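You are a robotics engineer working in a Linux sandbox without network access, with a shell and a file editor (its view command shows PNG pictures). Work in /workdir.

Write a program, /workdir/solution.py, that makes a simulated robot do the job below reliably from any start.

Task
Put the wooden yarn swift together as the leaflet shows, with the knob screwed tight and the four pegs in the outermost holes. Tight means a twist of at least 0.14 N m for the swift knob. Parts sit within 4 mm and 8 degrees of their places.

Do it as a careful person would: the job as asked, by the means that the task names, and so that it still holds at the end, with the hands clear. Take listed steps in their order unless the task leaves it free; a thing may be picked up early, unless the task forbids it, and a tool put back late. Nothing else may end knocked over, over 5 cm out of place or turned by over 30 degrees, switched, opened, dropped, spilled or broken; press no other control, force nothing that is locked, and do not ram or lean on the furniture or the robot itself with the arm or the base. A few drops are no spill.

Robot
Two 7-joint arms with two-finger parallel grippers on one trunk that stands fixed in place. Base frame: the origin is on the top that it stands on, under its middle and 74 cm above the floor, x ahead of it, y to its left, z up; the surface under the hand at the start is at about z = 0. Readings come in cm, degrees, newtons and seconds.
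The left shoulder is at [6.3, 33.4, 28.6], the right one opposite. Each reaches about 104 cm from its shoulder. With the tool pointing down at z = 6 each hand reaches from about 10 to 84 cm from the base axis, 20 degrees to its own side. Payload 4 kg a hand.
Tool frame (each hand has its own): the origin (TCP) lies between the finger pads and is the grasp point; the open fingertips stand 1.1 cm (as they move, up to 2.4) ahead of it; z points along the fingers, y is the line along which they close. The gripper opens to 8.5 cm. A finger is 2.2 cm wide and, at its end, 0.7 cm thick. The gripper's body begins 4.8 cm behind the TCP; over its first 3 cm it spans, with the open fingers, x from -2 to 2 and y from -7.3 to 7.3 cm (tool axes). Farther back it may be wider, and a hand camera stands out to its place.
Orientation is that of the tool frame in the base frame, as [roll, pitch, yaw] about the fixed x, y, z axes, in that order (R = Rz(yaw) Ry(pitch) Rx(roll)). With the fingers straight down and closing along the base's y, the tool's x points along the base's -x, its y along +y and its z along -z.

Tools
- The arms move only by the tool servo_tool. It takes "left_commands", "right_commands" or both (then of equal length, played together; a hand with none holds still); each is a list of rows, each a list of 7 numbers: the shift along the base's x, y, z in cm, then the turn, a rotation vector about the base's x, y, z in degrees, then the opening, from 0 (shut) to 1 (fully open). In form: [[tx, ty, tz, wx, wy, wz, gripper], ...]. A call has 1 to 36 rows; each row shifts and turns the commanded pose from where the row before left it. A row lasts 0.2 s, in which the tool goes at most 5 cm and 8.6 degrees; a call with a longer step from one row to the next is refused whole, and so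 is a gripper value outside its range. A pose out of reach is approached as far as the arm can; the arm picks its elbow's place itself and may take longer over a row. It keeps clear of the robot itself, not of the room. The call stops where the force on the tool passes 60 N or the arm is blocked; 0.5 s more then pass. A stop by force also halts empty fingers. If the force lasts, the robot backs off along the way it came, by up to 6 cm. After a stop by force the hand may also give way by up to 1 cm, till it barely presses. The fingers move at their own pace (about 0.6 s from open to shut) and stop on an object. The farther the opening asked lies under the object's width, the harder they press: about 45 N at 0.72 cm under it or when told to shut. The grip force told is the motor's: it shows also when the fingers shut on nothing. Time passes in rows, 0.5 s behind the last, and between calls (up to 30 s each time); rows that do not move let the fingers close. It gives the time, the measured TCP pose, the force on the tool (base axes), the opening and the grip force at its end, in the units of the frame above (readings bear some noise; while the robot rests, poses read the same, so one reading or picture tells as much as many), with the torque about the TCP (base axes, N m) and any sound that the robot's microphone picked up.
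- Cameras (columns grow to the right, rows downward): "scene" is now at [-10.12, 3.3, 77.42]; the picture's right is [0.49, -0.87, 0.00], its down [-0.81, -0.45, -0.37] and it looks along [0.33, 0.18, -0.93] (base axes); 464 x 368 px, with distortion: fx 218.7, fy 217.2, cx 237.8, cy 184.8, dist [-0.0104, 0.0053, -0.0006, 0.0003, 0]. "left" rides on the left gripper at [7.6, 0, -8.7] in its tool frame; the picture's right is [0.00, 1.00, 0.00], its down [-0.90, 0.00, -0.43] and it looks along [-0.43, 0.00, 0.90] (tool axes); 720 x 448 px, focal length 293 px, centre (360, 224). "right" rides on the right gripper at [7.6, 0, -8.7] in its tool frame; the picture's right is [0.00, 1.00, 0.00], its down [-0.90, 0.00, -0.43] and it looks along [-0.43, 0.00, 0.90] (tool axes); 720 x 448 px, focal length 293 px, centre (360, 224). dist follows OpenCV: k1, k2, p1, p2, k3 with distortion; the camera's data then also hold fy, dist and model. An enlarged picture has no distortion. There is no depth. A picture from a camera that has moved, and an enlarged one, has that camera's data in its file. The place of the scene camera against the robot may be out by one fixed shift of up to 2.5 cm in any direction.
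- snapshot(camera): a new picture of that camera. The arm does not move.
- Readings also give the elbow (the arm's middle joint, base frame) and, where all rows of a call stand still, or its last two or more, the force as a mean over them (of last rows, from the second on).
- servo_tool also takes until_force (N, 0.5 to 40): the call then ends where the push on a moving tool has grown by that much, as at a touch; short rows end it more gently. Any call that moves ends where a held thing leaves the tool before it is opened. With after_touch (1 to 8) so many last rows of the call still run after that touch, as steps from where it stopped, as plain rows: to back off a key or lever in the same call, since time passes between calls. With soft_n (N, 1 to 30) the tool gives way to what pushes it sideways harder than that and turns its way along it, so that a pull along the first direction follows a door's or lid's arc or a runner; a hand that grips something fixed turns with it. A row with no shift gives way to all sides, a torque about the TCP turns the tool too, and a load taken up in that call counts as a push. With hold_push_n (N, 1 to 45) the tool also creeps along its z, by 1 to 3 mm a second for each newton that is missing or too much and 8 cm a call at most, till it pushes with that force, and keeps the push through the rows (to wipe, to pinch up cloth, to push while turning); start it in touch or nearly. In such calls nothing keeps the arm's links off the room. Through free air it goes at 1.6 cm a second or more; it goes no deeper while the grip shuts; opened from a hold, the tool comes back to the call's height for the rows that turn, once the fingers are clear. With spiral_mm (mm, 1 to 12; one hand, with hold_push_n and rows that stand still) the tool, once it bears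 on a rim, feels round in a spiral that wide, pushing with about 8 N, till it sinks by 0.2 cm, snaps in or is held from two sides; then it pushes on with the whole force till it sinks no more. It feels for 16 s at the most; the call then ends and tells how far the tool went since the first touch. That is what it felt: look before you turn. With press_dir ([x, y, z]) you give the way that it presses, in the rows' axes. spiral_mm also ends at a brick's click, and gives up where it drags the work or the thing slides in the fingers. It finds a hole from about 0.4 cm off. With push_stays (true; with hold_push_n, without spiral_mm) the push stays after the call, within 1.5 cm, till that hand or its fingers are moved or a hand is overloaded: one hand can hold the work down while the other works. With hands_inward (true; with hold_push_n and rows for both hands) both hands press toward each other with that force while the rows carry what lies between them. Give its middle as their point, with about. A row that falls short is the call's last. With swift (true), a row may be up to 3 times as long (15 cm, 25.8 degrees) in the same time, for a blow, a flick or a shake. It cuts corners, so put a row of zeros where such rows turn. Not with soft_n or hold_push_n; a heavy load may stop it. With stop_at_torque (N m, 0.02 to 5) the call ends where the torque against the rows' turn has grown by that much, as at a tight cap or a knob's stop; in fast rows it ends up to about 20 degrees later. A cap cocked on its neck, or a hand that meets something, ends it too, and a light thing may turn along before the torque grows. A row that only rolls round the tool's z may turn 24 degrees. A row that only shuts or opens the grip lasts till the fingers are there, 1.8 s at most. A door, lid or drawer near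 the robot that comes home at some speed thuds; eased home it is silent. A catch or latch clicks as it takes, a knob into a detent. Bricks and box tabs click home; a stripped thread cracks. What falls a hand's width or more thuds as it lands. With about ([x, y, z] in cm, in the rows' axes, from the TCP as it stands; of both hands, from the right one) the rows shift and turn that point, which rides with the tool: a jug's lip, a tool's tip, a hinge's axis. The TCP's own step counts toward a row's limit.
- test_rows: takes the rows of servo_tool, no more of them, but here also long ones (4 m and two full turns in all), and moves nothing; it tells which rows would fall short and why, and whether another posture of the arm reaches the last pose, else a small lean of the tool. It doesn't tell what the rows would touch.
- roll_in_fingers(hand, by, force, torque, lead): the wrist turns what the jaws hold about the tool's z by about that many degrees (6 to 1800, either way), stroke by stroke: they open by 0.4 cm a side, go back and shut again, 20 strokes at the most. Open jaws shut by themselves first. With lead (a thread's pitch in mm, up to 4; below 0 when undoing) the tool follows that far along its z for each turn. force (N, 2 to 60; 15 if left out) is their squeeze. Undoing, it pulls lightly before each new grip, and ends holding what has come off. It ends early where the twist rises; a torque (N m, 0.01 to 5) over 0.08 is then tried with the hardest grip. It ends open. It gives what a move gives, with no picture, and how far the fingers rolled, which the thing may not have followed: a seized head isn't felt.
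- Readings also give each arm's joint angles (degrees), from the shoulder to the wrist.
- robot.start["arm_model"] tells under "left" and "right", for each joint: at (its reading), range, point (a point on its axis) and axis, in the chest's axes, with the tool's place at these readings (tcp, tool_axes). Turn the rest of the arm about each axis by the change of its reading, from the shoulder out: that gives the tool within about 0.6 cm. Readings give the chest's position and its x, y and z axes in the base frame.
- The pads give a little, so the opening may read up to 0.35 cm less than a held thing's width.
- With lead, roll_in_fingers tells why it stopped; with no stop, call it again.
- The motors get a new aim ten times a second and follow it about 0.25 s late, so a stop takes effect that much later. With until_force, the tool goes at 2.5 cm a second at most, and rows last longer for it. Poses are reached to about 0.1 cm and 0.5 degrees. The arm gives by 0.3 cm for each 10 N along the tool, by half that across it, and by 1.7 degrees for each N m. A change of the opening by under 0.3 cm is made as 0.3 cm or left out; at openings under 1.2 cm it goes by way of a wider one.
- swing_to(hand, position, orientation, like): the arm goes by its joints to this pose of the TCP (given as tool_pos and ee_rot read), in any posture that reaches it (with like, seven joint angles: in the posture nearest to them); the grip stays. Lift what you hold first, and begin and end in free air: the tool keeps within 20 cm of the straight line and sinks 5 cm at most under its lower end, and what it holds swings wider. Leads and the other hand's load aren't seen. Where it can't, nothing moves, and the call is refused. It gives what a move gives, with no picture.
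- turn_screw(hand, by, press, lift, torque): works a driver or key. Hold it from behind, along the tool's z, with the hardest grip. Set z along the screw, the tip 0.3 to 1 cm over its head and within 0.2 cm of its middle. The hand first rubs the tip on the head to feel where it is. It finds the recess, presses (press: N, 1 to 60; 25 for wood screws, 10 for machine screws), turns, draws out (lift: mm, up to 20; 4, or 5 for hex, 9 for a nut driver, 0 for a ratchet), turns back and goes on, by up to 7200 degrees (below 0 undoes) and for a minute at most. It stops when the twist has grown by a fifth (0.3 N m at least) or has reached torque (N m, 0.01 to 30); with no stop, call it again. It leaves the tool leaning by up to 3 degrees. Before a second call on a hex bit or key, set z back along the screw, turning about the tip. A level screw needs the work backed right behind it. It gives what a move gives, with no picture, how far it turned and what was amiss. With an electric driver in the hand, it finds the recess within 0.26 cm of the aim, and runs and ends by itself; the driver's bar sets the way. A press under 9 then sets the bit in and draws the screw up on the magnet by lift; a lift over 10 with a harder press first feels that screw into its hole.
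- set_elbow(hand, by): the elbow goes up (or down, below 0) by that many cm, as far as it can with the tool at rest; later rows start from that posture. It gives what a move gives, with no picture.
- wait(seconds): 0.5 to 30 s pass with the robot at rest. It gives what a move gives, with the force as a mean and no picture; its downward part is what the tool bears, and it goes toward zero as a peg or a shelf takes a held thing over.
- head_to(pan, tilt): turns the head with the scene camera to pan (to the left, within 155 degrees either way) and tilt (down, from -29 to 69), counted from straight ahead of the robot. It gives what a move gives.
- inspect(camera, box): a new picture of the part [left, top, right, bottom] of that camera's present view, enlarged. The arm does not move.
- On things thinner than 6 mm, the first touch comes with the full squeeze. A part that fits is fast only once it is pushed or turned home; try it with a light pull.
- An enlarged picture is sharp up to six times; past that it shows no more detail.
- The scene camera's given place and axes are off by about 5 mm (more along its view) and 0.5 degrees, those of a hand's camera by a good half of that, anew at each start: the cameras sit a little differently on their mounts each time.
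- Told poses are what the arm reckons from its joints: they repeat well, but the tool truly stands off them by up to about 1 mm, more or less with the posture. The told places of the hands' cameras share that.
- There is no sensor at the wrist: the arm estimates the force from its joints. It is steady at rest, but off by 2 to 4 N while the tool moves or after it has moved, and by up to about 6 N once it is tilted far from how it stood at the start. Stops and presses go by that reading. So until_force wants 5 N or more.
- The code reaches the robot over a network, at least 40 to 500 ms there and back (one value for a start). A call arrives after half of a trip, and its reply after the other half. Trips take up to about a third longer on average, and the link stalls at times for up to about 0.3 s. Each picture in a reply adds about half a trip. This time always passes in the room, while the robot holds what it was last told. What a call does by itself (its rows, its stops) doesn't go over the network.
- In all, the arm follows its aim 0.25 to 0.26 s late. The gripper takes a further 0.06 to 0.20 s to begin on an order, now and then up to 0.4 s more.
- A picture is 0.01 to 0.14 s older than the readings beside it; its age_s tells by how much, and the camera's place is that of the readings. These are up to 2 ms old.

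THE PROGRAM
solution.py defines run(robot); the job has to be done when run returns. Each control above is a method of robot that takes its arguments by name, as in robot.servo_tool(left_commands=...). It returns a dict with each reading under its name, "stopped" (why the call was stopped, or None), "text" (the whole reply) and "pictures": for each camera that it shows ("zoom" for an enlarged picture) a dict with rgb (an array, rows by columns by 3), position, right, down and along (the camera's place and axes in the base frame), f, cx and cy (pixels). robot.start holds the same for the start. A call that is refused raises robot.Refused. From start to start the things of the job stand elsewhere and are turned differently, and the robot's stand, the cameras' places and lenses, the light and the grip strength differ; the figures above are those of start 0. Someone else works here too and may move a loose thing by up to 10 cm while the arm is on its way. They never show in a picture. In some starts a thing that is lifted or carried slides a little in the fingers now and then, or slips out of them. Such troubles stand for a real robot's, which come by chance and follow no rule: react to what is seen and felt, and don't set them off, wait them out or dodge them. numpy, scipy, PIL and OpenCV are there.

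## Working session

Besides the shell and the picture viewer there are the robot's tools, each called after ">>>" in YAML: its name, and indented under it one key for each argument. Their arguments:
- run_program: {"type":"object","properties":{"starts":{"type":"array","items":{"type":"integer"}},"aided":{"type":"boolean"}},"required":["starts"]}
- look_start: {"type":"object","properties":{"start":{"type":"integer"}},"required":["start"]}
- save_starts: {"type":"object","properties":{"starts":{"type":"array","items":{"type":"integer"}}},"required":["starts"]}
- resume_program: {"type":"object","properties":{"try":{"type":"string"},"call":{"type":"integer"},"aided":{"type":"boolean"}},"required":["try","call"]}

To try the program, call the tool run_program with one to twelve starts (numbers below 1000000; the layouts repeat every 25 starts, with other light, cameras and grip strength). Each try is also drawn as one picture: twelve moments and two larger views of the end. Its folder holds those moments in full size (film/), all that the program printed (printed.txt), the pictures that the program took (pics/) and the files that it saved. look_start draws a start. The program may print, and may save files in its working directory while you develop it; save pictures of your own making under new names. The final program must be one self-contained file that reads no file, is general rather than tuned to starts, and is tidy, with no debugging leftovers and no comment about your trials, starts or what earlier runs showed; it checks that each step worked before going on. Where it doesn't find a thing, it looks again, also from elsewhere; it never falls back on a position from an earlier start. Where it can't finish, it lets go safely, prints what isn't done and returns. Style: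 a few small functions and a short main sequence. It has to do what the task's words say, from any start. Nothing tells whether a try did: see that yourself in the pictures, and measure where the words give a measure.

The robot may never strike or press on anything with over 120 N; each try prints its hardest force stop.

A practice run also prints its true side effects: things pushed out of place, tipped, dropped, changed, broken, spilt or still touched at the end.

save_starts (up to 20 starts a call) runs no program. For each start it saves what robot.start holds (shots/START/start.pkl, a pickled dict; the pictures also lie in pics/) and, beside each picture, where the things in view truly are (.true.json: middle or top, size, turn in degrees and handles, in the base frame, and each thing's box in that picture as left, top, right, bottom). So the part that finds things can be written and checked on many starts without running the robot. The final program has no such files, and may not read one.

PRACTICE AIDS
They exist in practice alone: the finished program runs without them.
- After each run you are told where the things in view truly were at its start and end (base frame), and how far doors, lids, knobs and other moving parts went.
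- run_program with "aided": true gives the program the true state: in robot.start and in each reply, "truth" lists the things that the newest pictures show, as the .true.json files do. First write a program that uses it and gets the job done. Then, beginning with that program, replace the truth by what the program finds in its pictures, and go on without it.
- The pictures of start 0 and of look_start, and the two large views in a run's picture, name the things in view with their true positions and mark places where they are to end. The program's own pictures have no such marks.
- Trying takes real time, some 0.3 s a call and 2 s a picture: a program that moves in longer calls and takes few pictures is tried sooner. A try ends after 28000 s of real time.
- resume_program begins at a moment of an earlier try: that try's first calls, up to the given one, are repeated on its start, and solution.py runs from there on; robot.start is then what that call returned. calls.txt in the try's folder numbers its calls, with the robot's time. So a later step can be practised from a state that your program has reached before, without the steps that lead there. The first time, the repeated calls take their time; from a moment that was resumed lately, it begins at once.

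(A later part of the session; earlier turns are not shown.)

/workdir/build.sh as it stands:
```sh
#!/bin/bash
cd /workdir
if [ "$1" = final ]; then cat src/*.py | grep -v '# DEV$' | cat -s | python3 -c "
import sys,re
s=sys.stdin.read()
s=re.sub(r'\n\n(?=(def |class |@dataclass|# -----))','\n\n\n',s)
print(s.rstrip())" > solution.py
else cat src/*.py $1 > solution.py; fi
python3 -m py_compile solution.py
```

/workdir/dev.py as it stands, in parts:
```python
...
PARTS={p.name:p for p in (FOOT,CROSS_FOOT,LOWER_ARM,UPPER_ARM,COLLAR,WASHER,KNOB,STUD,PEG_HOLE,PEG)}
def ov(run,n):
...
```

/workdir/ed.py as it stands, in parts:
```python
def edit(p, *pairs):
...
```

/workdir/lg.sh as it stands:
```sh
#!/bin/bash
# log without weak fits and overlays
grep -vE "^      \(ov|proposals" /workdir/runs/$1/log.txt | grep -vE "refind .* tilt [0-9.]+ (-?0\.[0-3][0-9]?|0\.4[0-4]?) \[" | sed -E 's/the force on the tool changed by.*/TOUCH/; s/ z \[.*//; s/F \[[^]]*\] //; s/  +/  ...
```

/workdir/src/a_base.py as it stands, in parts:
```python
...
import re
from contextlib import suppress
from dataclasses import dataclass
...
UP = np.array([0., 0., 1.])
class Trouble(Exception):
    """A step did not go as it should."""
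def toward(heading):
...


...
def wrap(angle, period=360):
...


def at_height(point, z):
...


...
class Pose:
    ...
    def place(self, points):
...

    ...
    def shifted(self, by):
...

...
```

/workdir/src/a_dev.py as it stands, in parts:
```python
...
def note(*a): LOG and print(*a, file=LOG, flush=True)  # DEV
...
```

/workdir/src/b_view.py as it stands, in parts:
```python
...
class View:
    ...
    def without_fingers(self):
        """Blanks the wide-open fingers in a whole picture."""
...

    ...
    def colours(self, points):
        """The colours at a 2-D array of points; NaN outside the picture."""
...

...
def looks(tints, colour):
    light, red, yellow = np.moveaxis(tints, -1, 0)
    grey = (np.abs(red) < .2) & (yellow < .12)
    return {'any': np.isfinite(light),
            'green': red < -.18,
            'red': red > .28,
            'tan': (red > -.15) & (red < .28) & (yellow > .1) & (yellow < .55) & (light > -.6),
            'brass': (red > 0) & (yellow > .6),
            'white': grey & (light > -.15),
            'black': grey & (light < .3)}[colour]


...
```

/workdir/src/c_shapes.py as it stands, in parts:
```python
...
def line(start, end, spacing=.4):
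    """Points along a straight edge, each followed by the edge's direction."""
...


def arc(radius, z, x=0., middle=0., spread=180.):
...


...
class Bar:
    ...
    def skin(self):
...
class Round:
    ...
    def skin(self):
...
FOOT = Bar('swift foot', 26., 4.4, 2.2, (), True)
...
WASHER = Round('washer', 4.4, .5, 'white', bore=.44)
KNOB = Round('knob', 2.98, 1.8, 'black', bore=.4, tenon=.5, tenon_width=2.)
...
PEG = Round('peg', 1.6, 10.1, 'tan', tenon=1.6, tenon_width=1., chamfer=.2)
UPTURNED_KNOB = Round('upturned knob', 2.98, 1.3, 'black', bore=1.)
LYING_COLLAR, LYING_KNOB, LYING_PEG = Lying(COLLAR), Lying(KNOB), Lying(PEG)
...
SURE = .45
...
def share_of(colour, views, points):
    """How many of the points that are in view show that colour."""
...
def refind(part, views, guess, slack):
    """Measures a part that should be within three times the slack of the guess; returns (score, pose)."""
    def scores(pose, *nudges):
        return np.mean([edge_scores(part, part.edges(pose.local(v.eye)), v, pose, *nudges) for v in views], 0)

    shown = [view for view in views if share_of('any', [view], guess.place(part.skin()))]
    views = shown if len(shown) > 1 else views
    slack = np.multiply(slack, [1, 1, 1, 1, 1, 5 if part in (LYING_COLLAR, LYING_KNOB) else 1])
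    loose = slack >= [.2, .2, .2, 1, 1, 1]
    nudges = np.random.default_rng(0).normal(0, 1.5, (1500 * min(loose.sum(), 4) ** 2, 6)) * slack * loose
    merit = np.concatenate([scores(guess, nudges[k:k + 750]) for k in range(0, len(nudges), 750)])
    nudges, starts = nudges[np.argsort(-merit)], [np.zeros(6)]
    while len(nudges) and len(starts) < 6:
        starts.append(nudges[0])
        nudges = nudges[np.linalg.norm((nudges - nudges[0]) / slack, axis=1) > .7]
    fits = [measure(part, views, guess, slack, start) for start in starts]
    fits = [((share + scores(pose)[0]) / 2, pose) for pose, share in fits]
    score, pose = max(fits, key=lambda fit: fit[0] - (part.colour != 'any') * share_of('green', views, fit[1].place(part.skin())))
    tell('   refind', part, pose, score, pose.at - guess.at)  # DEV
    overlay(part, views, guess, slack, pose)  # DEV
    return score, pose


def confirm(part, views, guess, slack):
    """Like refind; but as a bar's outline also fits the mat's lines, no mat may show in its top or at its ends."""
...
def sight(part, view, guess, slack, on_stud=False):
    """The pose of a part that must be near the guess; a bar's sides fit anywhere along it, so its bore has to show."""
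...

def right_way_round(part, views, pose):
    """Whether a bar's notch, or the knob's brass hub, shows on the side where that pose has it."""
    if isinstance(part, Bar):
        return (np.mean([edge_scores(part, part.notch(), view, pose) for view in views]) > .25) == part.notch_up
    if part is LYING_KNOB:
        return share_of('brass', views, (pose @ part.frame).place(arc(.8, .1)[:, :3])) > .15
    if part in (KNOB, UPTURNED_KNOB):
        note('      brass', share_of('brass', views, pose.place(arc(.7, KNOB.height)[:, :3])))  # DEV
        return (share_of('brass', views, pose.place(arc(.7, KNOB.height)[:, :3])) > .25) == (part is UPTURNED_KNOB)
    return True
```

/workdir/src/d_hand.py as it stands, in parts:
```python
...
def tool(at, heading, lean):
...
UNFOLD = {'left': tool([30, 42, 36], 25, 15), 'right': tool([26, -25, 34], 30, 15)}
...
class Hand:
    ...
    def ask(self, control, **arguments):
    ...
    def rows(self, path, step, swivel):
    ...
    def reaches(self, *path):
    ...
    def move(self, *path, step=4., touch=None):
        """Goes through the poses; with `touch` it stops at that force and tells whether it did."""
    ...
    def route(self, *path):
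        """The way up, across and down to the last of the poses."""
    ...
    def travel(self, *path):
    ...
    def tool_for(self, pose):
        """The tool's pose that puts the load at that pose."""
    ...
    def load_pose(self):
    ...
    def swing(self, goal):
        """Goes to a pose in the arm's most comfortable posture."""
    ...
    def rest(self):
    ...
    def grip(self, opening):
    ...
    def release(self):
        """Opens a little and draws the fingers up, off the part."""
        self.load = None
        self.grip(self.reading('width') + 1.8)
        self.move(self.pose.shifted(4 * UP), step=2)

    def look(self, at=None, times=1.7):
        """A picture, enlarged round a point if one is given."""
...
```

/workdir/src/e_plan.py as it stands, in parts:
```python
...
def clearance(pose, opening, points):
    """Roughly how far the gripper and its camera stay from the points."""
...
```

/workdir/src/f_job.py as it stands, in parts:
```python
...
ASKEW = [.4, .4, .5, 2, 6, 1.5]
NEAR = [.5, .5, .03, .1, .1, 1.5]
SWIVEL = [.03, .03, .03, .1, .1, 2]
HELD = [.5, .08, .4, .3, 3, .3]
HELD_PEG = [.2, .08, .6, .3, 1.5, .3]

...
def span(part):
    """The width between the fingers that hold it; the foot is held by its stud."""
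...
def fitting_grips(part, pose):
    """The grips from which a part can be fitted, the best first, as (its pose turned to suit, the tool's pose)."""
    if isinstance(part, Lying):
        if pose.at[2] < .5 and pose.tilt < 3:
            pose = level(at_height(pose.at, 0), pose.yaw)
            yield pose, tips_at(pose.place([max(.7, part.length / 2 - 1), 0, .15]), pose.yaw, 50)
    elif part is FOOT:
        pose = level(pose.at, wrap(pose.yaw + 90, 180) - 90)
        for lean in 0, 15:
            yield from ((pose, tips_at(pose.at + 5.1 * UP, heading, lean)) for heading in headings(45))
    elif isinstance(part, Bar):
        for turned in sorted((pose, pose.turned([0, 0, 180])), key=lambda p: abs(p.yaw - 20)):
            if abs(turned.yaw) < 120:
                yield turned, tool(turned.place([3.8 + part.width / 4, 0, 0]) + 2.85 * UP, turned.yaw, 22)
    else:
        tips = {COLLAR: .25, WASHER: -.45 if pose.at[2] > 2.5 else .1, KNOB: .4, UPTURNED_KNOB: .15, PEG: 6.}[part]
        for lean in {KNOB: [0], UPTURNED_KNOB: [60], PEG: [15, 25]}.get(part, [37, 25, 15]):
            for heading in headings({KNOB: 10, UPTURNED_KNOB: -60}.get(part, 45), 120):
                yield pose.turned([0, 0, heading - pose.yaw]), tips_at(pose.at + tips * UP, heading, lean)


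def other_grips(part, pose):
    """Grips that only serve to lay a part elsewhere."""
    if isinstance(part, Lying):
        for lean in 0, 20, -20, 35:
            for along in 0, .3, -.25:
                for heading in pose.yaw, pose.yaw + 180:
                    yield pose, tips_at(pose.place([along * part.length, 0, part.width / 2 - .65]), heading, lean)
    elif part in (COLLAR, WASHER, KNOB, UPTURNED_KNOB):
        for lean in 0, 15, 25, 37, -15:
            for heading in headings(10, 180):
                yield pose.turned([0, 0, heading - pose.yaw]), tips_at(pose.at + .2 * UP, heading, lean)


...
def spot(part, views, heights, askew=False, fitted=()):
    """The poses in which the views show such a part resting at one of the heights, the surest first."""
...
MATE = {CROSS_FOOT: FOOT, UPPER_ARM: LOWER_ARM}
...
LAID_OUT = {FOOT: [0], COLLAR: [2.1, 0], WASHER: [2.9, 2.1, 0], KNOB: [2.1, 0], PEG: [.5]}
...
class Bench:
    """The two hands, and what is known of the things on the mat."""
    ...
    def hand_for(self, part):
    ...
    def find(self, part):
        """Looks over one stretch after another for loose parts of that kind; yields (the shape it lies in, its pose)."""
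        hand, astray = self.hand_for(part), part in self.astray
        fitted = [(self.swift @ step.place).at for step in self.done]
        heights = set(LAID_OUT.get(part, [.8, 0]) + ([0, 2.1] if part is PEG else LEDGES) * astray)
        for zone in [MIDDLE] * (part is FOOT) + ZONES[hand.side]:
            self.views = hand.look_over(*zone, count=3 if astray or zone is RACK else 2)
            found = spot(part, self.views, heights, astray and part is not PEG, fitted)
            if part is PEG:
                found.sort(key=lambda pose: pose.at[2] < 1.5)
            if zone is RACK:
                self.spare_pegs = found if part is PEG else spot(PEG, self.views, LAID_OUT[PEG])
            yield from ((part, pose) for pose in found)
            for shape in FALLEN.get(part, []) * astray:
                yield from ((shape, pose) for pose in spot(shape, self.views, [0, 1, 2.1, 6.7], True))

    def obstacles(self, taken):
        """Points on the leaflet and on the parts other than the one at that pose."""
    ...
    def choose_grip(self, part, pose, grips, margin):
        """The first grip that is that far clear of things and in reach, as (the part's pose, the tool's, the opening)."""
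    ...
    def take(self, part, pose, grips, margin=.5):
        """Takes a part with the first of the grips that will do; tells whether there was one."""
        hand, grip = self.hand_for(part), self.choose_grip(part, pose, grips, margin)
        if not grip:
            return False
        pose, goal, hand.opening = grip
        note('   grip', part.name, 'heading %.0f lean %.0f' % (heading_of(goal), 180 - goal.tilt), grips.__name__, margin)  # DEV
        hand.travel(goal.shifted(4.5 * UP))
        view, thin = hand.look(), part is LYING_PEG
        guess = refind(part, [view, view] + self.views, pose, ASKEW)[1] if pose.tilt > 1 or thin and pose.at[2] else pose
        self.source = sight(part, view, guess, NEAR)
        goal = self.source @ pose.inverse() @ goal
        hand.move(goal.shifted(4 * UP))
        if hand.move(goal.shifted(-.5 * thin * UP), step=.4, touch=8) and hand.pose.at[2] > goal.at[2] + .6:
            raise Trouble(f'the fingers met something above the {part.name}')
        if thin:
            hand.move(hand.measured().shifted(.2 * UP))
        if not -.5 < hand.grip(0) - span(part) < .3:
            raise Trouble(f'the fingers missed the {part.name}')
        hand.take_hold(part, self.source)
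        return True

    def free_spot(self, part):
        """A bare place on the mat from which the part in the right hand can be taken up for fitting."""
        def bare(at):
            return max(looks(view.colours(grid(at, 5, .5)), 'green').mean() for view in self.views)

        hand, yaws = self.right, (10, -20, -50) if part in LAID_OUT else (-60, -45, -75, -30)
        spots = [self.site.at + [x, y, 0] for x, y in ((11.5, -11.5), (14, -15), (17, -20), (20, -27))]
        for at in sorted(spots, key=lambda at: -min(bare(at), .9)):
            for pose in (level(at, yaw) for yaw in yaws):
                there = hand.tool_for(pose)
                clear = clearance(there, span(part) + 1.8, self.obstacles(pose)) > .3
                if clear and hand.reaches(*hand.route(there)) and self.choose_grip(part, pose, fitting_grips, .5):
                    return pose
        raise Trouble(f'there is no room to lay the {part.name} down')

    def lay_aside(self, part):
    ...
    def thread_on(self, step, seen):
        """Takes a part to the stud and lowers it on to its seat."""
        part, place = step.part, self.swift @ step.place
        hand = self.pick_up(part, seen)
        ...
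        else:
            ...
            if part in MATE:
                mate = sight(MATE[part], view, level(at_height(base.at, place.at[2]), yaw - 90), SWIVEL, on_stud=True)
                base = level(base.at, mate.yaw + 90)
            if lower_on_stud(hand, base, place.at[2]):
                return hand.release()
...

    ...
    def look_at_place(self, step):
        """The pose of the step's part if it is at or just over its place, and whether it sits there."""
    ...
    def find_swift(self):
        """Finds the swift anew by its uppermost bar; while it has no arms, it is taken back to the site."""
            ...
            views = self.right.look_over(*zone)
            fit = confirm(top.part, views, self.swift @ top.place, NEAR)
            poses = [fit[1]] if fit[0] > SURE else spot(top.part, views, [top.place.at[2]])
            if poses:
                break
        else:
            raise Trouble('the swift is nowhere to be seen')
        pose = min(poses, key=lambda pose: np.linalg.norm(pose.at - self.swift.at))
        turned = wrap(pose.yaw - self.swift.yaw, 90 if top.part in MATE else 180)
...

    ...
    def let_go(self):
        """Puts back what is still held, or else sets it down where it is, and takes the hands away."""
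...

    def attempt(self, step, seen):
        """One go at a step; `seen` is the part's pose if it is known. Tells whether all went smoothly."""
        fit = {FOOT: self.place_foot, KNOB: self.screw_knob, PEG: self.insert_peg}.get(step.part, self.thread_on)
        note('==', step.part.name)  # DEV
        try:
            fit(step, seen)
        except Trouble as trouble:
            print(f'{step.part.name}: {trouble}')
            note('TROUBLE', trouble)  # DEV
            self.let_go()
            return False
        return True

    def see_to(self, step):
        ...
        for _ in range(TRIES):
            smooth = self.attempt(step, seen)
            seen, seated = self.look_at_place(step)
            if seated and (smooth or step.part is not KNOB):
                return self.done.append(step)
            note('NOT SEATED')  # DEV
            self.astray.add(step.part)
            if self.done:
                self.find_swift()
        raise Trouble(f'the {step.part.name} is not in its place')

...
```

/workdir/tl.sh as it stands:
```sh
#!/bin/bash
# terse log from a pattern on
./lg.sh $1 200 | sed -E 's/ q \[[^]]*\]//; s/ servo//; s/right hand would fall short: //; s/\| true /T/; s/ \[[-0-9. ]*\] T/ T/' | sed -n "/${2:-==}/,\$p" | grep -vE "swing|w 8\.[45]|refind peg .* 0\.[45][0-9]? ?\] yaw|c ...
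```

View /workdir/pics/k204.png

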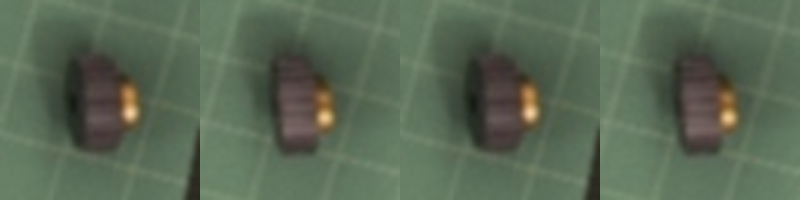

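```bash
cd /workdir; cat runs/043_start201/printed.txt; ./tl.sh 043_start201 "== peg" 200 | grep -v "^ \. l" | grep -vE "refind (peg|upper)" | sed -n '/fallen peg heading/,$p' | head -60
```

```text
washer: right hand: the washer slipped out
knob: right hand: the knob slipped out
peg: right hand: the peg slipped out
peg: right hand: the peg slipped out
peg: no peg is seen where it can be gripped
peg: the hole is out of reach
peg: the hole is out of reach
peg: the hole is out of reach
peg: the hole is out of reach
Stopped: the peg is not in its place. Not done: peg, peg
 grip fallen peg heading -102 lean 35 other_grips -0.3
 . r 1289.2 [34.47 -1.11 9.43] w 2.45 
 refind fallen peg [35.78 2.64 0.05] yaw 79.8 tilt 0.8 0.76 T[35.8, 2.6, 0.8] yaw -10.0 tilt 90
 refind fallen peg [35.8 2.64 0.05] yaw 80.1 tilt 0.8 0.88 T[35.8, 2.6, 0.8] yaw -10.0 tilt 90
 . r 1292.3 [35.26 -0.62 6.74] w 2.45 
 . r 1295.6 [35.21 -0.65 2.8 ] w 2.45 stopped in row 12 (right hand): TOUCH
 . r 1296.6 [35.29 -0.61 3.03] w 2.45 
 . r 1298.0 [35.26 -0.63 3.02] w 1.61 
 . r 1299.2 [35.26 -0.61 5.06] w 1.61 
 . r 1305.9 [35.51 -9.09 4.87] w 1.61 
 . r 1306.9 [35.62 -9.13 3.93] w 1.61 
 . r 1308.9 [35.59 -9.13 2.96] w 1.61 
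 . r 1310.3 [35.61 -9.14 2.81] w 3.36 
 . r 1311.6 [35.59 -9.14 6.95] w 3.36 
 grip fallen peg heading -45 lean 50 fitting_grips 0.5
 . r 1321.0 [ 41.63 -15.12 6.89] w 3.36 
 refind fallen peg [ 38.17 -11.14 0.01] yaw -45.7 tilt 0.0 0.92 T[38.2, -11.3, 0.8] yaw -136.0 tilt 90
 . r 1322.8 [ 41.76 -14.81 6.51] w 3.36 
 . r 1326.4 [ 41.71 -14.79 2.34] w 3.36 stopped in row 12 (right hand): TOUCH
 . r 1327.4 [ 41.71 -14.79 2.56] w 3.36 
 . r 1328.8 [ 41.7 -14.79 2.55] w 1.57 
 . r 1335.8 [ 41.75 -14.76 26.94] w 1.57 
 . r 1337.2 [ 41.7 -14.81 29.48] w 1.57 
 unreachable [35.91 16.3 13.83] row 4, 5, 6 (row 4: joint 6 at its end (1 is at the shoulder); short by 7.8 cm and 52.0 degrees; no clear posture reaches the last pose fro
 unreachable [35.46 16.36 13.83] row 4, 5, 6 (row 4: joint 6 at its end (1 is at the shoulder); short by 8.7 cm and 65.0 degrees; no clear posture reaches the last pose fr
 (5 unreachable)
TROUBLE the hole is out of reach
 . r 1341.8 [ 41.64 -14.83 27.33] w 1.57 ('right hand out of reach, approached as far as the arm can', 'row 7 (row 7: joint 6 at its end (1 is at the shoulder)
 . r 1349.8 [ 41.57 -14.78 9.75] w 1.57 
 . r 1351.0 [ 41.58 -14.79 9.77] w 3.36 
 . r 1352.2 [ 41.57 -14.84 13.79] w 3.36 
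 . r 1359.7 [ 26.96 -26.01 21.95] w 3.36 
NOT SEATED
== peg
 refind fallen peg [27.46 10.73 0. ] yaw 160.4 tilt 0.0 0.66 T[27.5, 10.6, 0.8] yaw 71.0 tilt 90
 refind fallen peg [27.3 9.94 1. ] yaw 160.3 tilt 0.0 0.65 T[27.5, 10.6, 0.8] yaw 71.0 tilt 90
 refind fallen peg [27.06 9.07 2.1 ] yaw 160.1 tilt 0.0 0.52 T[27.5, 10.6, 0.8] yaw 71.0 tilt 90
 refind fallen peg [25.98 11.28 0. ] yaw -19.9 tilt 0.0 0.55 T[27.5, 10.6, 0.8] yaw 71.0 tilt 90
 refind fallen peg [27.49 10.61 0.18] yaw 160.4 tilt 0.0 0.73 T[27.5, 10.6, 0.8] yaw 71.0 tilt 90
 refind fallen peg [ 43.24 -14.69 -0. ] yaw -2.8 tilt 0.0 0.76 T[43.3, -14.8, 0.8] yaw 87.0 tilt 90
 refind fallen peg [ 42.68 -14.51 1. ] yaw -3.0 tilt 0.0 0.6 T[43.3, -14.8, 0.8] yaw 87.0 tilt 90
 refind fallen peg [ 41.78 -14.29 2.1 ] yaw -2.7 tilt 0.0 0.52 T[43.3, -14.8, 0.8] yaw 87.0 tilt 90
 refind fallen peg [ 44.66 -14.77 -0. ] yaw 176.9 tilt 0.0 0.69 T[43.3, -14.8, 0.8] yaw 87.0 tilt 90
 refind fallen peg [ 43.22 -14.69 0. ] yaw -3.0 tilt 0.4 0.81 T[43.3, -14.8, 0.8] yaw 87.0 tilt 90
 refind fallen peg [ 27.31 -10.69 1. ] yaw 99.4 tilt 0.0 0.45 T[16.7, -15.2, 1.5] yaw -81.0 tilt 0
 refind fallen peg [ 27.3 -10.69 1.01] yaw 99.3 tilt 0.1 0.45 T[16.7, -15.2, 1.5] yaw -81.0 tilt 0
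 unreachable [ 48.28 -14.94 1.87] row 2 (row 2: joint 6 at its end (1 is at the shoulder); short by 1.8 cm and 2.0 degrees; another posture of the arm reaches the last pos
 grip fallen peg heading -3 lean 0 other_grips 0.5
 . r 1428.6 [ 43.21 -14.63 6.98] w 3.36 
 refind fallen peg [ 43.12 -14.64 0.23] yaw -3.3 tilt 1.6 0.77 T[43.3, -14.8, 0.8] yaw 87.0 tilt 90
 refind fallen peg [ 43.12 -14.64 0.23] yaw -3.3 tilt 1.6 0.88 T[43.3, -14.8, 0.8] yaw 87.0 tilt 90
 . r 1431.7 [ 43.17 -14.62 6.73] w 3.36 
 . r 1434.9 [ 43.19 -14.65 2.36] w 3.36 
 . r 1435.9 [ 43.15 -14.68 2.41] w 3.36 
 . r 1437.7 [ 43.18 -14.67 2.45] w 1.57 
 . r 1438.9 [ 43.19 -14.69 4.44] w 1.57 
 . r 1444.8 [31.99 0.57 4.21] w 1.57 
 . r 1446.0 [31.98 0.49 3.22] w 1.57 
 . r 1448.0 [32.07 0.52 2.42] w 1.57 
 . r 1449.8 [32.05 0.5 2.43] w 3.43 
```

```bash
cd /workdir; cat runs/043_start202/printed.txt; ./tl.sh 043_start202 "== peg" 200 | grep -v "^ \. l" | grep -vE "refind (peg|upper)" | sed -n '/refind fallen peg/,$p' | head -60
```

```text
upper arm: left hand: the upper arm slipped out
knob: right hand: the knob slipped out
knob: the knob did not lie the right way up
knob: the knob did not lie the right way up
peg: right hand: the peg slipped out
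peg: right hand: the peg slipped out
peg: there is no room to lay the fallen peg down
peg: there is no room to lay the fallen peg down
peg: there is no room to lay the fallen peg down
peg: there is no room to lay the fallen peg down
peg: there is no room to lay the fallen peg down
Stopped: the peg is not in its place. Not done: peg, peg
 refind fallen peg [40.08 -3.77 0. ] yaw 52.6 tilt 0.0 0.73 T[40.1, -3.9, 0.8] yaw -38.0 tilt 90
 refind fallen peg [39.69 -3.96 1. ] yaw 52.6 tilt 0.0 0.57 T[40.1, -3.9, 0.8] yaw -38.0 tilt 90
 refind fallen peg [39.17 -4.33 2.1 ] yaw 53.2 tilt 0.0 0.47 T[40.1, -3.9, 0.8] yaw -38.0 tilt 90
 refind fallen peg [40.97 -2.62 0. ] yaw -127.8 tilt 0.0 0.62 T[40.1, -3.9, 0.8] yaw -38.0 tilt 90
 refind fallen peg [39.99 -3.82 0.14] yaw 52.2 tilt 0.1 0.79 T[40.1, -3.9, 0.8] yaw -38.0 tilt 90
 refind fallen peg [ 20.85 -27.35 -0. ] yaw -83.2 tilt 0.0 0.51 T[21.0, -27.5, 1.8] yaw 44.0 tilt 102
 refind fallen peg [ 20.91 -27.03 1. ] yaw -83.8 tilt 0.0 0.51 T[21.0, -27.5, 1.8] yaw 44.0 tilt 102
 refind fallen peg [ 21.01 -27.88 1. ] yaw 96.2 tilt 0.0 0.49 T[21.0, -27.5, 1.8] yaw 44.0 tilt 102
 refind fallen peg [ 20.93 -27.14 0.99] yaw -84.0 tilt 12.1 0.8 T[21.0, -27.5, 1.8] yaw 44.0 tilt 102
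 refind fallen peg [ 27.3 -13.29 1. ] yaw 93.3 tilt 0.0 0.46 T[16.2, -16.5, 1.5] yaw -87.0 tilt 0
 refind fallen peg [ 27.29 -13.16 1.04] yaw 92.9 tilt 0.5 0.46 T[16.2, -16.5, 1.5] yaw -87.0 tilt 0
 grip fallen peg heading 96 lean 35 other_grips 0.5
 . r 1190.4 [ 20.88 -26.56 8.12] w 3.45 
 refind fallen peg [ 20.9 -27.16 1.01] yaw -84.0 tilt 12.6 0.79 T[21.0, -27.5, 1.8] yaw 44.0 tilt 102
 refind fallen peg [ 20.89 -27.16 1.01] yaw -84.0 tilt 12.6 0.89 T[21.0, -27.5, 1.8] yaw 44.0 tilt 102
 . r 1193.4 [ 20.9 -26.54 7.66] w 3.45 
 . r 1196.6 [ 20.83 -26.6 3.21] w 3.45 
 . r 1197.5 [ 20.86 -26.58 3.44] w 3.45 
 . r 1198.8 [ 20.87 -26.59 3.43] w 1.57 
 . r 1199.9 [ 20.86 -26.54 5.43] w 1.57 
 unreachable [34.46 -3.56 2.24] row 4, 5 (row 4: joint 4 at its end (1 is at the shoulder); short by 3.6 cm and 46.0 degrees; another posture of the arm reaches the last p
 unreachable [34.23 -3.73 2.24] row 4, 5 (row 4: joint 4 at its end (1 is at the shoulder); short by 2.9 cm and 36.0 degrees; another posture of the arm reaches the last p
 (8 unreachable)
TROUBLE there is no room to lay the fallen peg down
 . r 1204.2 [ 20.83 -26.65 6.42] w 1.57 
 . r 1205.2 [ 20.85 -26.61 4.38] w 1.57 
 . r 1207.1 [ 20.81 -26.61 3.42] w 1.57 
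 . r 1208.2 [ 20.89 -26.57 3.4 ] w 3.31 
 . r 1209.3 [ 20.82 -26.58 7.35] w 3.31 
 . r 1210.3 [ 20.82 -26.58 7.33] w 5.13 
 . r 1211.7 [ 20.84 -26.63 11.39] w 5.13 
 . r 1215.3 [ 27.07 -25.99 22.03] w 5.13 
NOT SEATED
== peg
 refind fallen peg [40.08 -3.76 -0. ] yaw 52.7 tilt 0.0 0.71 T[40.1, -3.9, 0.8] yaw -38.0 tilt 90
 refind fallen peg [39.69 -3.98 1. ] yaw 52.8 tilt 0.0 0.55 T[40.1, -3.9, 0.8] yaw -38.0 tilt 90
 refind fallen peg [39.18 -4.31 2.1 ] yaw 53.3 tilt 0.0 0.45 T[40.1, -3.9, 0.8] yaw -38.0 tilt 90
 refind fallen peg [41.03 -2.52 -0. ] yaw -127.8 tilt 0.0 0.57 T[40.1, -3.9, 0.8] yaw -38.0 tilt 90
 refind fallen peg [39.98 -3.81 0.15] yaw 52.3 tilt 0.3 0.76 T[40.1, -3.9, 0.8] yaw -38.0 tilt 90
 refind fallen peg [ 20.74 -27.36 -0. ] yaw -83.4 tilt 0.0 0.53 T[20.9, -27.5, 1.8] yaw 44.0 tilt 102
 refind fallen peg [ 20.79 -27.04 1. ] yaw -84.4 tilt 0.0 0.52 T[20.9, -27.5, 1.8] yaw 44.0 tilt 102
 refind fallen peg [ 20.86 -28.73 -0. ] yaw 97.6 tilt 0.0 0.47 T[20.9, -27.5, 1.8] yaw 44.0 tilt 102
 refind fallen peg [ 20.81 -27.25 0.86] yaw -84.3 tilt 11.8 0.81 T[20.9, -27.5, 1.8] yaw 44.0 tilt 102
 refind fallen peg [ 27.3 -13.32 1. ] yaw 93.1 tilt 0.0 0.48 T[16.2, -16.5, 1.5] yaw -87.0 tilt 0
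 refind fallen peg [ 27.3 -13.33 1.01] yaw 92.9 tilt 0.3 0.47 T[16.2, -16.5, 1.5] yaw -87.0 tilt 0
 grip fallen peg heading 96 lean 35 other_grips 0.5
 . r 1282.1 [ 20.76 -26.55 7.97] w 3.36 
 refind fallen peg [ 20.8 -27.16 1.06] yaw -84.5 tilt 12.9 0.83 T[20.9, -27.5, 1.8] yaw 44.0 tilt 102
 refind fallen peg [ 20.8 -27.17 1.06] yaw -84.6 tilt 12.9 0.9 T[20.9, -27.5, 1.8] yaw 44.0 tilt 102
 . r 1285.1 [ 20.81 -26.62 7.75] w 3.36 
 . r 1288.2 [ 20.77 -26.57 3.19] w 3.36 
 . r 1289.1 [ 20.76 -26.59 3.38] w 3.36 
 . r 1290.4 [ 20.77 -26.58 3.38] w 1.57 
 . r 1291.7 [ 20.81 -26.58 5.38] w 1.57 
 unreachable [34.46 -3.56 2.13] row 4, 5 (row 4: joint 4 at its end (1 is at the shoulder); short by 3.7 cm and 47.0 degrees; another posture of the arm reaches the last p
 unreachable [34.23 -3.73 2.13] row 4, 5 (row 4: joint 4 at its end (1 is at the shoulder); short by 2.9 cm and 36.0 degrees; another posture of the arm reaches the last p
 (8 unreachable)
TROUBLE there is no room to lay the fallen peg down
 . r 1295.8 [ 20.67 -26.6 6.35] w 1.57 
 . r 1296.7 [ 20.8 -26.62 4.4 ] w 1.57 
```

```bash
cd /workdir; cat > e.py <<'E'
def run(robot):
    b = Bench(robot)
    for hand in b.left, b.right: hand.move(Pose(at_height(hand.pose.at, 39), hand.pose.axes))
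    for hand in b.left, b.right: hand.swing(UNFOLD[hand.side])
    b.left.rest(); b.right.rest()
    h = b.right; h.opening = 1.6; h.clear_height = 20.5
    h.travel(tool([22, 25, 20.5], -60, 15))
    h.move(tool([22, 33.3, 16], -60, 15))
    def ok(p): return 'short' not in h.ask('test_rows', right_commands=h.rows([p.shifted([4, 0, 0]), p], 99, 99))['text']
    for opening, lean, heading in [(1.6,15,-60),(3.45,15,-60),(3.45,15,-75),(3.45,15,-45),(3.45,15,-30),(3.45,25,-60),(3.45,25,-45),(3.45,25,-30)]:
        h.opening = opening; out = []
        for z in 13, 16, 20.5:
            lo, hi = 12., 22.
            for _ in range(6):
                mid = (lo + hi) / 2
                if ok(tool([mid, 33.3, z], heading, lean)): hi = mid
                else: lo = mid
            out.append(round(hi, 1))
        print(opening, lean, heading, out)
    h.opening = 1.6
    for x in 18.6, 18.3, 18.07, 17.8:
        try:
            h.move(tool([x + 1, 31.6, 17], -60, 15), tool([x, 33.3, 16], -60, 15)); h.move(tool([x, 33.3, 13.5], -60, 15)); h.grip(3.45)
            for name, by in (('up', 4 * UP), ('along', 4 * UP + toward(-60)), ('out', 4 * UP + 2 * toward(-60))):
                print(x, name, h.ask('test_rows', right_commands=h.rows([h.pose.shifted(by)], 2, 8))['text'][:140])
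            h.move(h.pose.shifted(4 * UP + 2 * toward(-60)), step=2); h.grip(1.6)
        except Trouble as t: print(x, t, h.pose.at)
E
./build.sh e.py
```

```text
(no output)
```

>>> run_program:
  starts: [207]

```text
start 207: the program ran to its end; ended at 70 s after 182 calls; force stops 0; side effects: none; picture: runs/044_start207/film.png
truly, at the start (base frame, cm): swift foot middle [16.7, 15.1, 3.9], turned -80.0 degrees; cross foot middle [19.2, 42.0, 1.9], turned -1.0 degrees; swift arm middle [19.3, 49.0, 1.7], turned -1.0 degrees; swift arm middle [19.3, 55.6, 1.7], turned -1.0 degrees; wooden collar middle [6.5, -10.2, 3.2], turned -94.0 degrees; nylon washer middle [6.9, -18.3, 3.2], turned -94.0 degrees; yarn peg middle [19.0, -11.1, 5.6], turned -94.0 degrees; yarn peg middle [24.4, -11.5, 5.6], turned -94.0 degrees; yarn peg middle [18.4, -19.1, 5.6], turned -94.0 degrees; yarn peg middle [23.9, -19.4, 5.6], turned -94.0 degrees; swift knob middle [12.9, -11.2, 3.0], turned -94.0 degrees; yarn swift leaflet middle [48.9, 13.4, 13.3], turned -106.0 degrees; peg rack board middle [14.7, -14.8, 1.5], turned -94.0 degrees; long parts board middle [19.3, 48.6, 0.4], turned -91.0 degrees
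truly, at the end (base frame, cm): swift foot middle [16.7, 15.1, 3.9], turned -80.0 degrees; cross foot middle [19.2, 42.0, 1.9], turned -1.0 degrees; swift arm middle [19.3, 49.0, 1.7], turned -1.0 degrees; swift arm middle [19.3, 55.6, 1.7], turned -1.0 degrees; wooden collar middle [6.5, -10.2, 3.2], turned -94.0 degrees; nylon washer middle [6.9, -18.3, 3.2], turned -94.0 degrees; yarn peg middle [19.0, -11.1, 5.6], turned -94.0 degrees; yarn peg middle [24.4, -11.5, 5.6], turned -94.0 degrees; yarn peg middle [18.4, -19.1, 5.6], turned -94.0 degrees; yarn peg middle [23.9, -19.4, 5.6], turned -94.0 degrees; swift knob middle [12.9, -11.2, 3.0], turned -94.0 degrees; long parts board middle [19.3, 48.6, 0.4], turned -91.0 degrees; yarn swift leaflet middle [48.9, 13.4, 13.3], turned -106.0 degrees
1.6 15 -60 [17.8, 17.6, 16.5]
3.45 15 -60 [17.8, 17.6, 16.5]
3.45 15 -75 [17.5, 17.5, 18.1]
3.45 15 -45 [17.8, 17.5, 15.9]
3.45 15 -30 [17.8, 18.1, 17.9]
3.45 25 -60 [16.2, 15.8, 15.3]
3.45 25 -45 [15.4, 15.9, 15.4]
3.45 25 -30 [16.4, 16.8, 16.4]
18.6 up every row is in reach
18.6 along every row is in reach
18.6 out every row is in reach
18.3 up every row is in reach
18.3 along every row is in reach
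18.3 out every row is in reach
18.07 up every row is in reach
18.07 along every row is in reach
18.07 out every row is in reach
17.8 right hand: out of reach [17.78 33.31 15.94]
```

```bash
cd /workdir; grep -h "grip peg" runs/03[5-9]*/log.txt runs/04*/log.txt | awk '{print $4,$6}' | sort | uniq -c | sort -rn | head; grep -h "found leaflet" runs/03[79]*/log.txt runs/04*/log.txt | awk '{print $3,$4,$5,$6,$7,$8}' | tr '\n' ';' | cut -c1-900; echo; grep -l "grip peg.*lean 25" runs/*/log.txt | tr '\n' ' '; grep -h "refind peg hole" runs/03[79]*/log.txt runs/04*/log.txt | awk '{gsub(/\[/,""); if ($5>30) print $4}' | sort -n | tr '\n' ' '
```

```text
     71 45 15
     10 30 15
[39.2 16. 0. ] yaw 5.0;[42.8 15.2 0. ] yaw 10.0;[40.8 12.4 0. ] yaw 7.0;[40. 18.8 0. ] yaw -10.0;[42.6 17.6 0. ] yaw 5.0;[43.2 14.4 0. ] yaw 5.0;[40.2 17. 0. ] yaw -5.0;[40.6 17.8 0. ] yaw 2.0;[43.8 15.4 0. ] yaw -4.0;[40. 16.2 0. ] yaw -16.0;[42.2 17.4 0. ] yaw 9.0;[44.4 11.4 0. ] yaw 11.0;[39.2 16.2 0. ] yaw 5.0;[43. 14.4 0. ] yaw 10.0;[43.6 11.4 0. ] yaw 13.0;[40.8 12.2 0. ] yaw 7.0;[40. 19. 0.] yaw -10.0 tilt;[42.6 17.6 0. ] yaw 5.0;[41. 12.4 0. ] yaw 7.0;[39.8 18.8 0. ] yaw -10.0;[42.4 17.4 0. ] yaw 5.0;[43.2 14.6 0. ] yaw 5.0;[40.2 16.8 0. ] yaw -5.0;[40.6 17.6 0. ] yaw 2.0;[43.8 15.4 0. ] yaw -4.0;[39.8 16.2 0. ] yaw -16.0;[42.2 17.2 0. ] yaw 9.0;[44.6 11.2 0. ] yaw 11.0;[39.2 15.8 0. ] yaw 5.0;[43.6 11.4 0. ] yaw 13.0;

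17.95 17.97 18.02 18.06 18.37 18.38 18.46 18.5 18.53 18.59 18.62 18.69 18.7 18.7 18.71 18.81 18.84 18.88 18.92 18.93 19.16 19.36 19.85 20.67 
```

```bash
cd /workdir; cp -r src src_old5; cat > e.py <<'E'
from ed import edit
edit('b_view.py', ("            'brass': (red > 0) & (yellow > .6),\n", ""))
edit('c_shapes.py',
('''    score, pose = max(fits, key=lambda fit: fit[0] - (part.colour != 'any') * share_of('green', views, fit[1].place(part.skin())))
''','''    mat = [share_of('green', views, pose.place(part.skin())) * (part.colour != 'any') for _, pose in fits]
    score, pose = fits[np.argmax([fit[0] - share for fit, share in zip(fits, mat)])]
'''),
('''def right_way_round(part, views, pose):
''','''def hub_shows(views, hub, body):
    """Whether the knob's brass hub, which may glare, stands out at some points against its black body at others."""
    hub, body = (np.vstack([view.colours(points[None])[0] for view in views]) for points in (hub, body))
    if min(looks(hub, 'any').sum(), looks(body, 'any').sum()) == 0:
        return False
    hub, body = np.nanmedian(hub, 0), np.nanmedian(body, 0)
    note('      hub %.2f' % ((hub - body) @ [.6, 0, 1]))  # DEV
    return not looks(np.array([hub, body]), 'green').any() and (hub - body) @ [.6, 0, 1] > .18


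def right_way_round(part, views, pose):
'''),
('''        return share_of('brass', views, (pose @ part.frame).place(arc(.8, .1)[:, :3])) > .15
''','''        return hub_shows(views, *(pose.place(line([x, -.6, z], [x, .6, z], .1)[:, :3]) for x, z in ((-.7, 2.3), (.25, 2.9))))
'''),
('''        note('      brass', share_of('brass', views, pose.place(arc(.7, KNOB.height)[:, :3])))  # DEV
        return (share_of('brass', views, pose.place(arc(.7, KNOB.height)[:, :3])) > .25) == (part is UPTURNED_KNOB)
''','''        upturned = hub_shows(views, pose.place(arc(.7, 1.8)[:, :3]), pose.place(arc(1.25, 1.55)[:, :3]))
        return upturned == (part is UPTURNED_KNOB)
'''))
edit('d_hand.py',
('''draws the fingers up, off the part."""''','''draws the fingers up and back, off the part."""'''),
('''self.move(self.pose.shifted(4 * UP), step=2)''','''self.move(self.pose.shifted(4 * at_height(-self.pose.axes[:, 2], 1)), step=2)'''))
edit('f_job.py',
('''SWIVEL = [.03, .03, .03, .1, .1, 2]
''','''SWIVEL = [.03, .03, .03, .1, .1, 2]
TIPPED = [.4, .4, .15, .1, 5, 2]
'''),
("PEG: [15, 25]}","PEG: [22, 15]}"),
("for lean in 0, 20, -20, 35:","for lean in 0, 20, -20, 35, 55:"),
("for lean in 0, 15, 25, 37, -15:","for lean in 0, 15, 25, 37, -15, 55:"),
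("hand, astray = self.hand_for(part), part in self.astray\n","hand, astray = self.hand_for(part), part in self.astray - {FOOT}\n"),
('''        view, thin = hand.look(), part is LYING_PEG
        guess = refind(part, [view, view] + self.views, pose, ASKEW)[1] if pose.tilt > 1 or thin and pose.at[2] else pose
        self.source = sight(part, view, guess, NEAR)
''','''        view, unsure = hand.look(), pose.tilt > 1 or part is LYING_PEG and pose.at[2]
        guess = refind(part, [view, view] + self.views, pose, ASKEW)[1] if unsure else pose
        self.source = sight(part, view, guess, NEAR)
        thin = part is LYING_PEG or part is WASHER and pose.at[2] < 2.5  # the fingertips feel for what it lies on
'''),
('''        hand, yaws = self.right, (10, -20, -50) if part in LAID_OUT else (-60, -45, -75, -30)
        spots = [self.site.at + [x, y, 0] for x, y in ((11.5, -11.5), (14, -15), (17, -20), (20, -27))]
        for at in sorted(spots, key=lambda at: -min(bare(at), .9)):
            for pose in (level(at, yaw) for yaw in yaws):
                there = hand.tool_for(pose)
                clear = clearance(there, span(part) + 1.8, self.obstacles(pose)) > .3
                if clear and hand.reaches(*hand.route(there)) and self.choose_grip(part, pose, fitting_grips, .5):
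                    return pose
        raise Trouble(f'there is no room to lay the {part.name} down')
''','''        def open_to(pose):
            there = hand.tool_for(pose)
            return clearance(there, span(part) + 1.8, self.obstacles(pose)) > .3 and hand.reaches(*hand.route(there))

        hand, yaws = self.right, (10, -20, -50) if part in LAID_OUT else (-60, -45, -75, -30)
        spots = [self.site.at + [x, y, 0] for x, y in ((11.5, -11.5), (14, -15), (17, -20), (20, -27))]
        spots.sort(key=lambda at: -min(bare(at), .9))
        poses = list(filter(open_to, [level(at, yaw) for at in spots for yaw in (*yaws, hand.load_pose().yaw)]))
        if not poses:
            raise Trouble(f'there is no room to lay the {part.name} down')
        return next((pose for pose in poses if self.choose_grip(part, pose, fitting_grips, .5)), poses[0])
'''),
('''"""A bare place on the mat from which the part in the right hand can be taken up for fitting."""''','''"""A bare place on the mat for the part in the right hand, if possible one where it can be gripped for fitting."""'''),
('''                mate = sight(MATE[part], view, level(at_height(base.at, place.at[2]), yaw - 90), SWIVEL, on_stud=True)
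                base = level(base.at, mate.yaw + 90)
''','''                mate, slack = level(at_height(base.at, place.at[2]), yaw - 90), TIPPED if part in self.astray else SWIVEL
                base = level(base.at, sight(MATE[part], view, mate, slack, on_stud=True).yaw + 90)
'''),
('''            fit = confirm(top.part, views, self.swift @ top.place, NEAR)
            poses = [fit[1]] if fit[0] > SURE else spot(top.part, views, [top.place.at[2]])
            if poses:
                break
        else:
            raise Trouble('the swift is nowhere to be seen')
''','''            fit = confirm(top.part, views, self.swift @ top.place, TIPPED)
            poses = [fit[1]] if fit[0] > SURE else spot(top.part, views, [top.place.at[2]], askew=True)
            if poses:
                break
        else:
            raise Trouble('the swift is nowhere to be seen')
'''),
('''            smooth = self.attempt(step, seen)
            seen, seated = self.look_at_place(step)
            if seated and (smooth or step.part is not KNOB):
                return self.done.append(step)
            note('NOT SEATED')  # DEV
            self.astray.add(step.part)
            if self.done:
                self.find_swift()
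''','''            smooth, seen = self.attempt(step, seen), None
            with self.excused(step):
                seen, seated = self.look_at_place(step)
                if seated and (smooth or step.part is not KNOB):
                    return self.done.append(step)
                note('NOT SEATED')  # DEV
                self.astray.add(step.part)
                if self.done:
                    self.find_swift()
'''),
('''    def attempt(self, step, seen):
        """One go at a step; `seen` is the part's pose if it is known. Tells whether all went smoothly."""
        fit = {FOOT: self.place_foot, KNOB: self.screw_knob, PEG: self.insert_peg}.get(step.part, self.thread_on)
        note('==', step.part.name)  # DEV
        try:
            fit(step, seen)
        except Trouble as trouble:
            print(f'{step.part.name}: {trouble}')
            note('TROUBLE', trouble)  # DEV
            self.let_go()
            return False
        return True
''','''    @contextmanager
    def letting_go_on_trouble(self, step):
        try:
            yield
        except Trouble as trouble:
            print(f'{step.part.name}: {trouble}')
            note('TROUBLE', trouble)  # DEV
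            self.let_go()

    def attempt(self, step, seen):
        """One go at a step; `seen` is the part's pose if it is known. Tells whether all went smoothly."""
        fit = {FOOT: self.place_foot, KNOB: self.screw_knob, PEG: self.insert_peg}.get(step.part, self.thread_on)
        note('==', step.part.name)  # DEV
        with self.letting_go_on_trouble(step):
            fit(step, seen)
            return True
        return False
'''),
("with self.excused(step):","with self.letting_go_on_trouble(step):"))
edit('a_base.py',("from contextlib import suppress","from contextlib import contextmanager, suppress"))
E
python3 e.py; cat ed.py; ./build.sh; cat > e.py <<'E'
from dev import *
import re
PARTS.update({'fallen knob':LYING_KNOB,'upturned knob':UPTURNED_KNOB})
for f in sorted(glob.glob('runs/04[1-3]*/log.txt')):
    run=f.split('/')[1]; L=open(f).read().split('\n'); out=[]
    for i,l in enumerate(L):
        m=re.match(r'   refind (fallen knob|knob|upturned knob) \[.*yaw (\S+) tilt [0-9.]+ (0\.\d+) .*yaw (\S+) tilt (\d+) z',l)
        if m and float(m[3])>(.38 if m[1][0]=='f' else .45):
            n=int(L[i+1].strip()[3:6]); part,views,g,s,p,t=ov(run,n)
            if len(views)<2 or p.at[2]>6: continue
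            ok=right_way_round(part,[v.without_fingers() for v in views],p)
            t=min([t for t in t if 'knob' in t['name']],key=lambda t:np.linalg.norm(p.at[:2]-t['centre'][:2])); near=np.linalg.norm(p.at[:2]-t['centre'][:2])<.8
            want=near and {'k':m[5]=='0','u':m[5]=='180','f':m[5]=='90' and abs(wrap(float(m[2])-float(m[4])-90))<20}[m[1][0]]
            out.append('.' if bool(ok)==want else ' %s%s#%d(%s got %s) '%(m[1][0],m[5],n,m[3],ok))
    print(run,''.join(out))
part,views,g,s,p,t=ov('043_start212',59); views=[v.without_fingers() for v in views]
sc,p=confirm(part,views,g,TIPPED); print(sc,p.at,p.yaw,p.tilt)
E
python3 e.py
```

```text
def edit(p, *pairs):
    p='/workdir/src/'+p; s=open(p).read()
    for a,b in pairs:
        assert s.count(a)==1,(p,a,s.count(a))
        s=s.replace(a,b)
    open(p,'w').write(s)
041_start110 .. f90#19(0.46 got True) 
042_start110 ...... f90#69(0.4 got True) . f90#71(0.41 got True) .
043_start200 ....
043_start201 ....
043_start202 .................
043_start203 ....
043_start204 ....
043_start205 
043_start206 ...... u180#82(0.55 got True) ............... k90#297(0.47 got True)  k90#301(0.46 got True) 
043_start207 ....
043_start208 ....
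043_start209 ...........................................................
043_start210 .... f90#102(0.42 got True) .......
043_start212 
0.6932976578117116 [17.39 15.44  5.09] -86.2083135446604 9.558000533501508
```

```bash
cd /workdir; python3 - <<'E'
from ed import edit
edit('c_shapes.py',("    return not looks(np.array([hub, body]), 'green').any() and (hub - body) @ [.6, 0, 1] > .18","    return looks(body, 'black') and not looks(hub, 'green') and (hub - body) @ [.6, 0, 1] > .2"))
E
sed -i 's/^LOG = .*/&/' src/a_dev.py; python3 e.py; python3 - <<'E'
import glob,re,numpy as np
for f in sorted(glob.glob('/workdir/runs/0[34]*/log.txt')):
    L=open(f).read().split('\n'); o=[]; best=None
    for l in L:
        m=re.match(r'   refind knob \[ *(\S+) +(\S+) +(\S+?) *\] yaw \S+ tilt \S+ (0\.\d+).*true \[(\S+), (\S+), (\S+)\] yaw \S+ tilt 0 ',l)
        if m and float(m[3])<3 and abs(float(m[7])-.9-float(m[3]))<.3 and abs(float(m[1])-float(m[5]))+abs(float(m[2])-float(m[6]))<.6: o.append((m[4],m[7]))
    if o: print(min(o),end=' ')
E
```

```text
041_start110 ...
042_start110 ..........
043_start200 ....
043_start201 ....
043_start202 .. k180#66(0.47 got True) ... u180#77(0.48 got False) ..........
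043_start203 ....
043_start204 ....
043_start205 
043_start206 .... u180#80(0.66 got False)  u180#81(0.64 got False) . u180#83(0.72 got False) .............. k90#297(0.47 got True)  k90#301(0.46 got True) 
043_start207 ....
043_start208 ....
043_start209 ...........................................................
043_start210 ............
043_start212 
0.6932976578117116 [17.39 15.44  5.09] -86.2083135446604 9.558000533501508
('0.68', '3.0') ('0.74', '3.0') ('0.79', '3.0') ('0.75', '3.0') ('0.67', '3.0') ('0.67', '0.9') ('0.63', '0.9') ('0.68', '0.9') ('0.79', '3.0') ('0.74', '3.0') ('0.69', '3.0') ('0.73', '0.9') ('0.34', '0.9') ('0.72', '0.9') 
```

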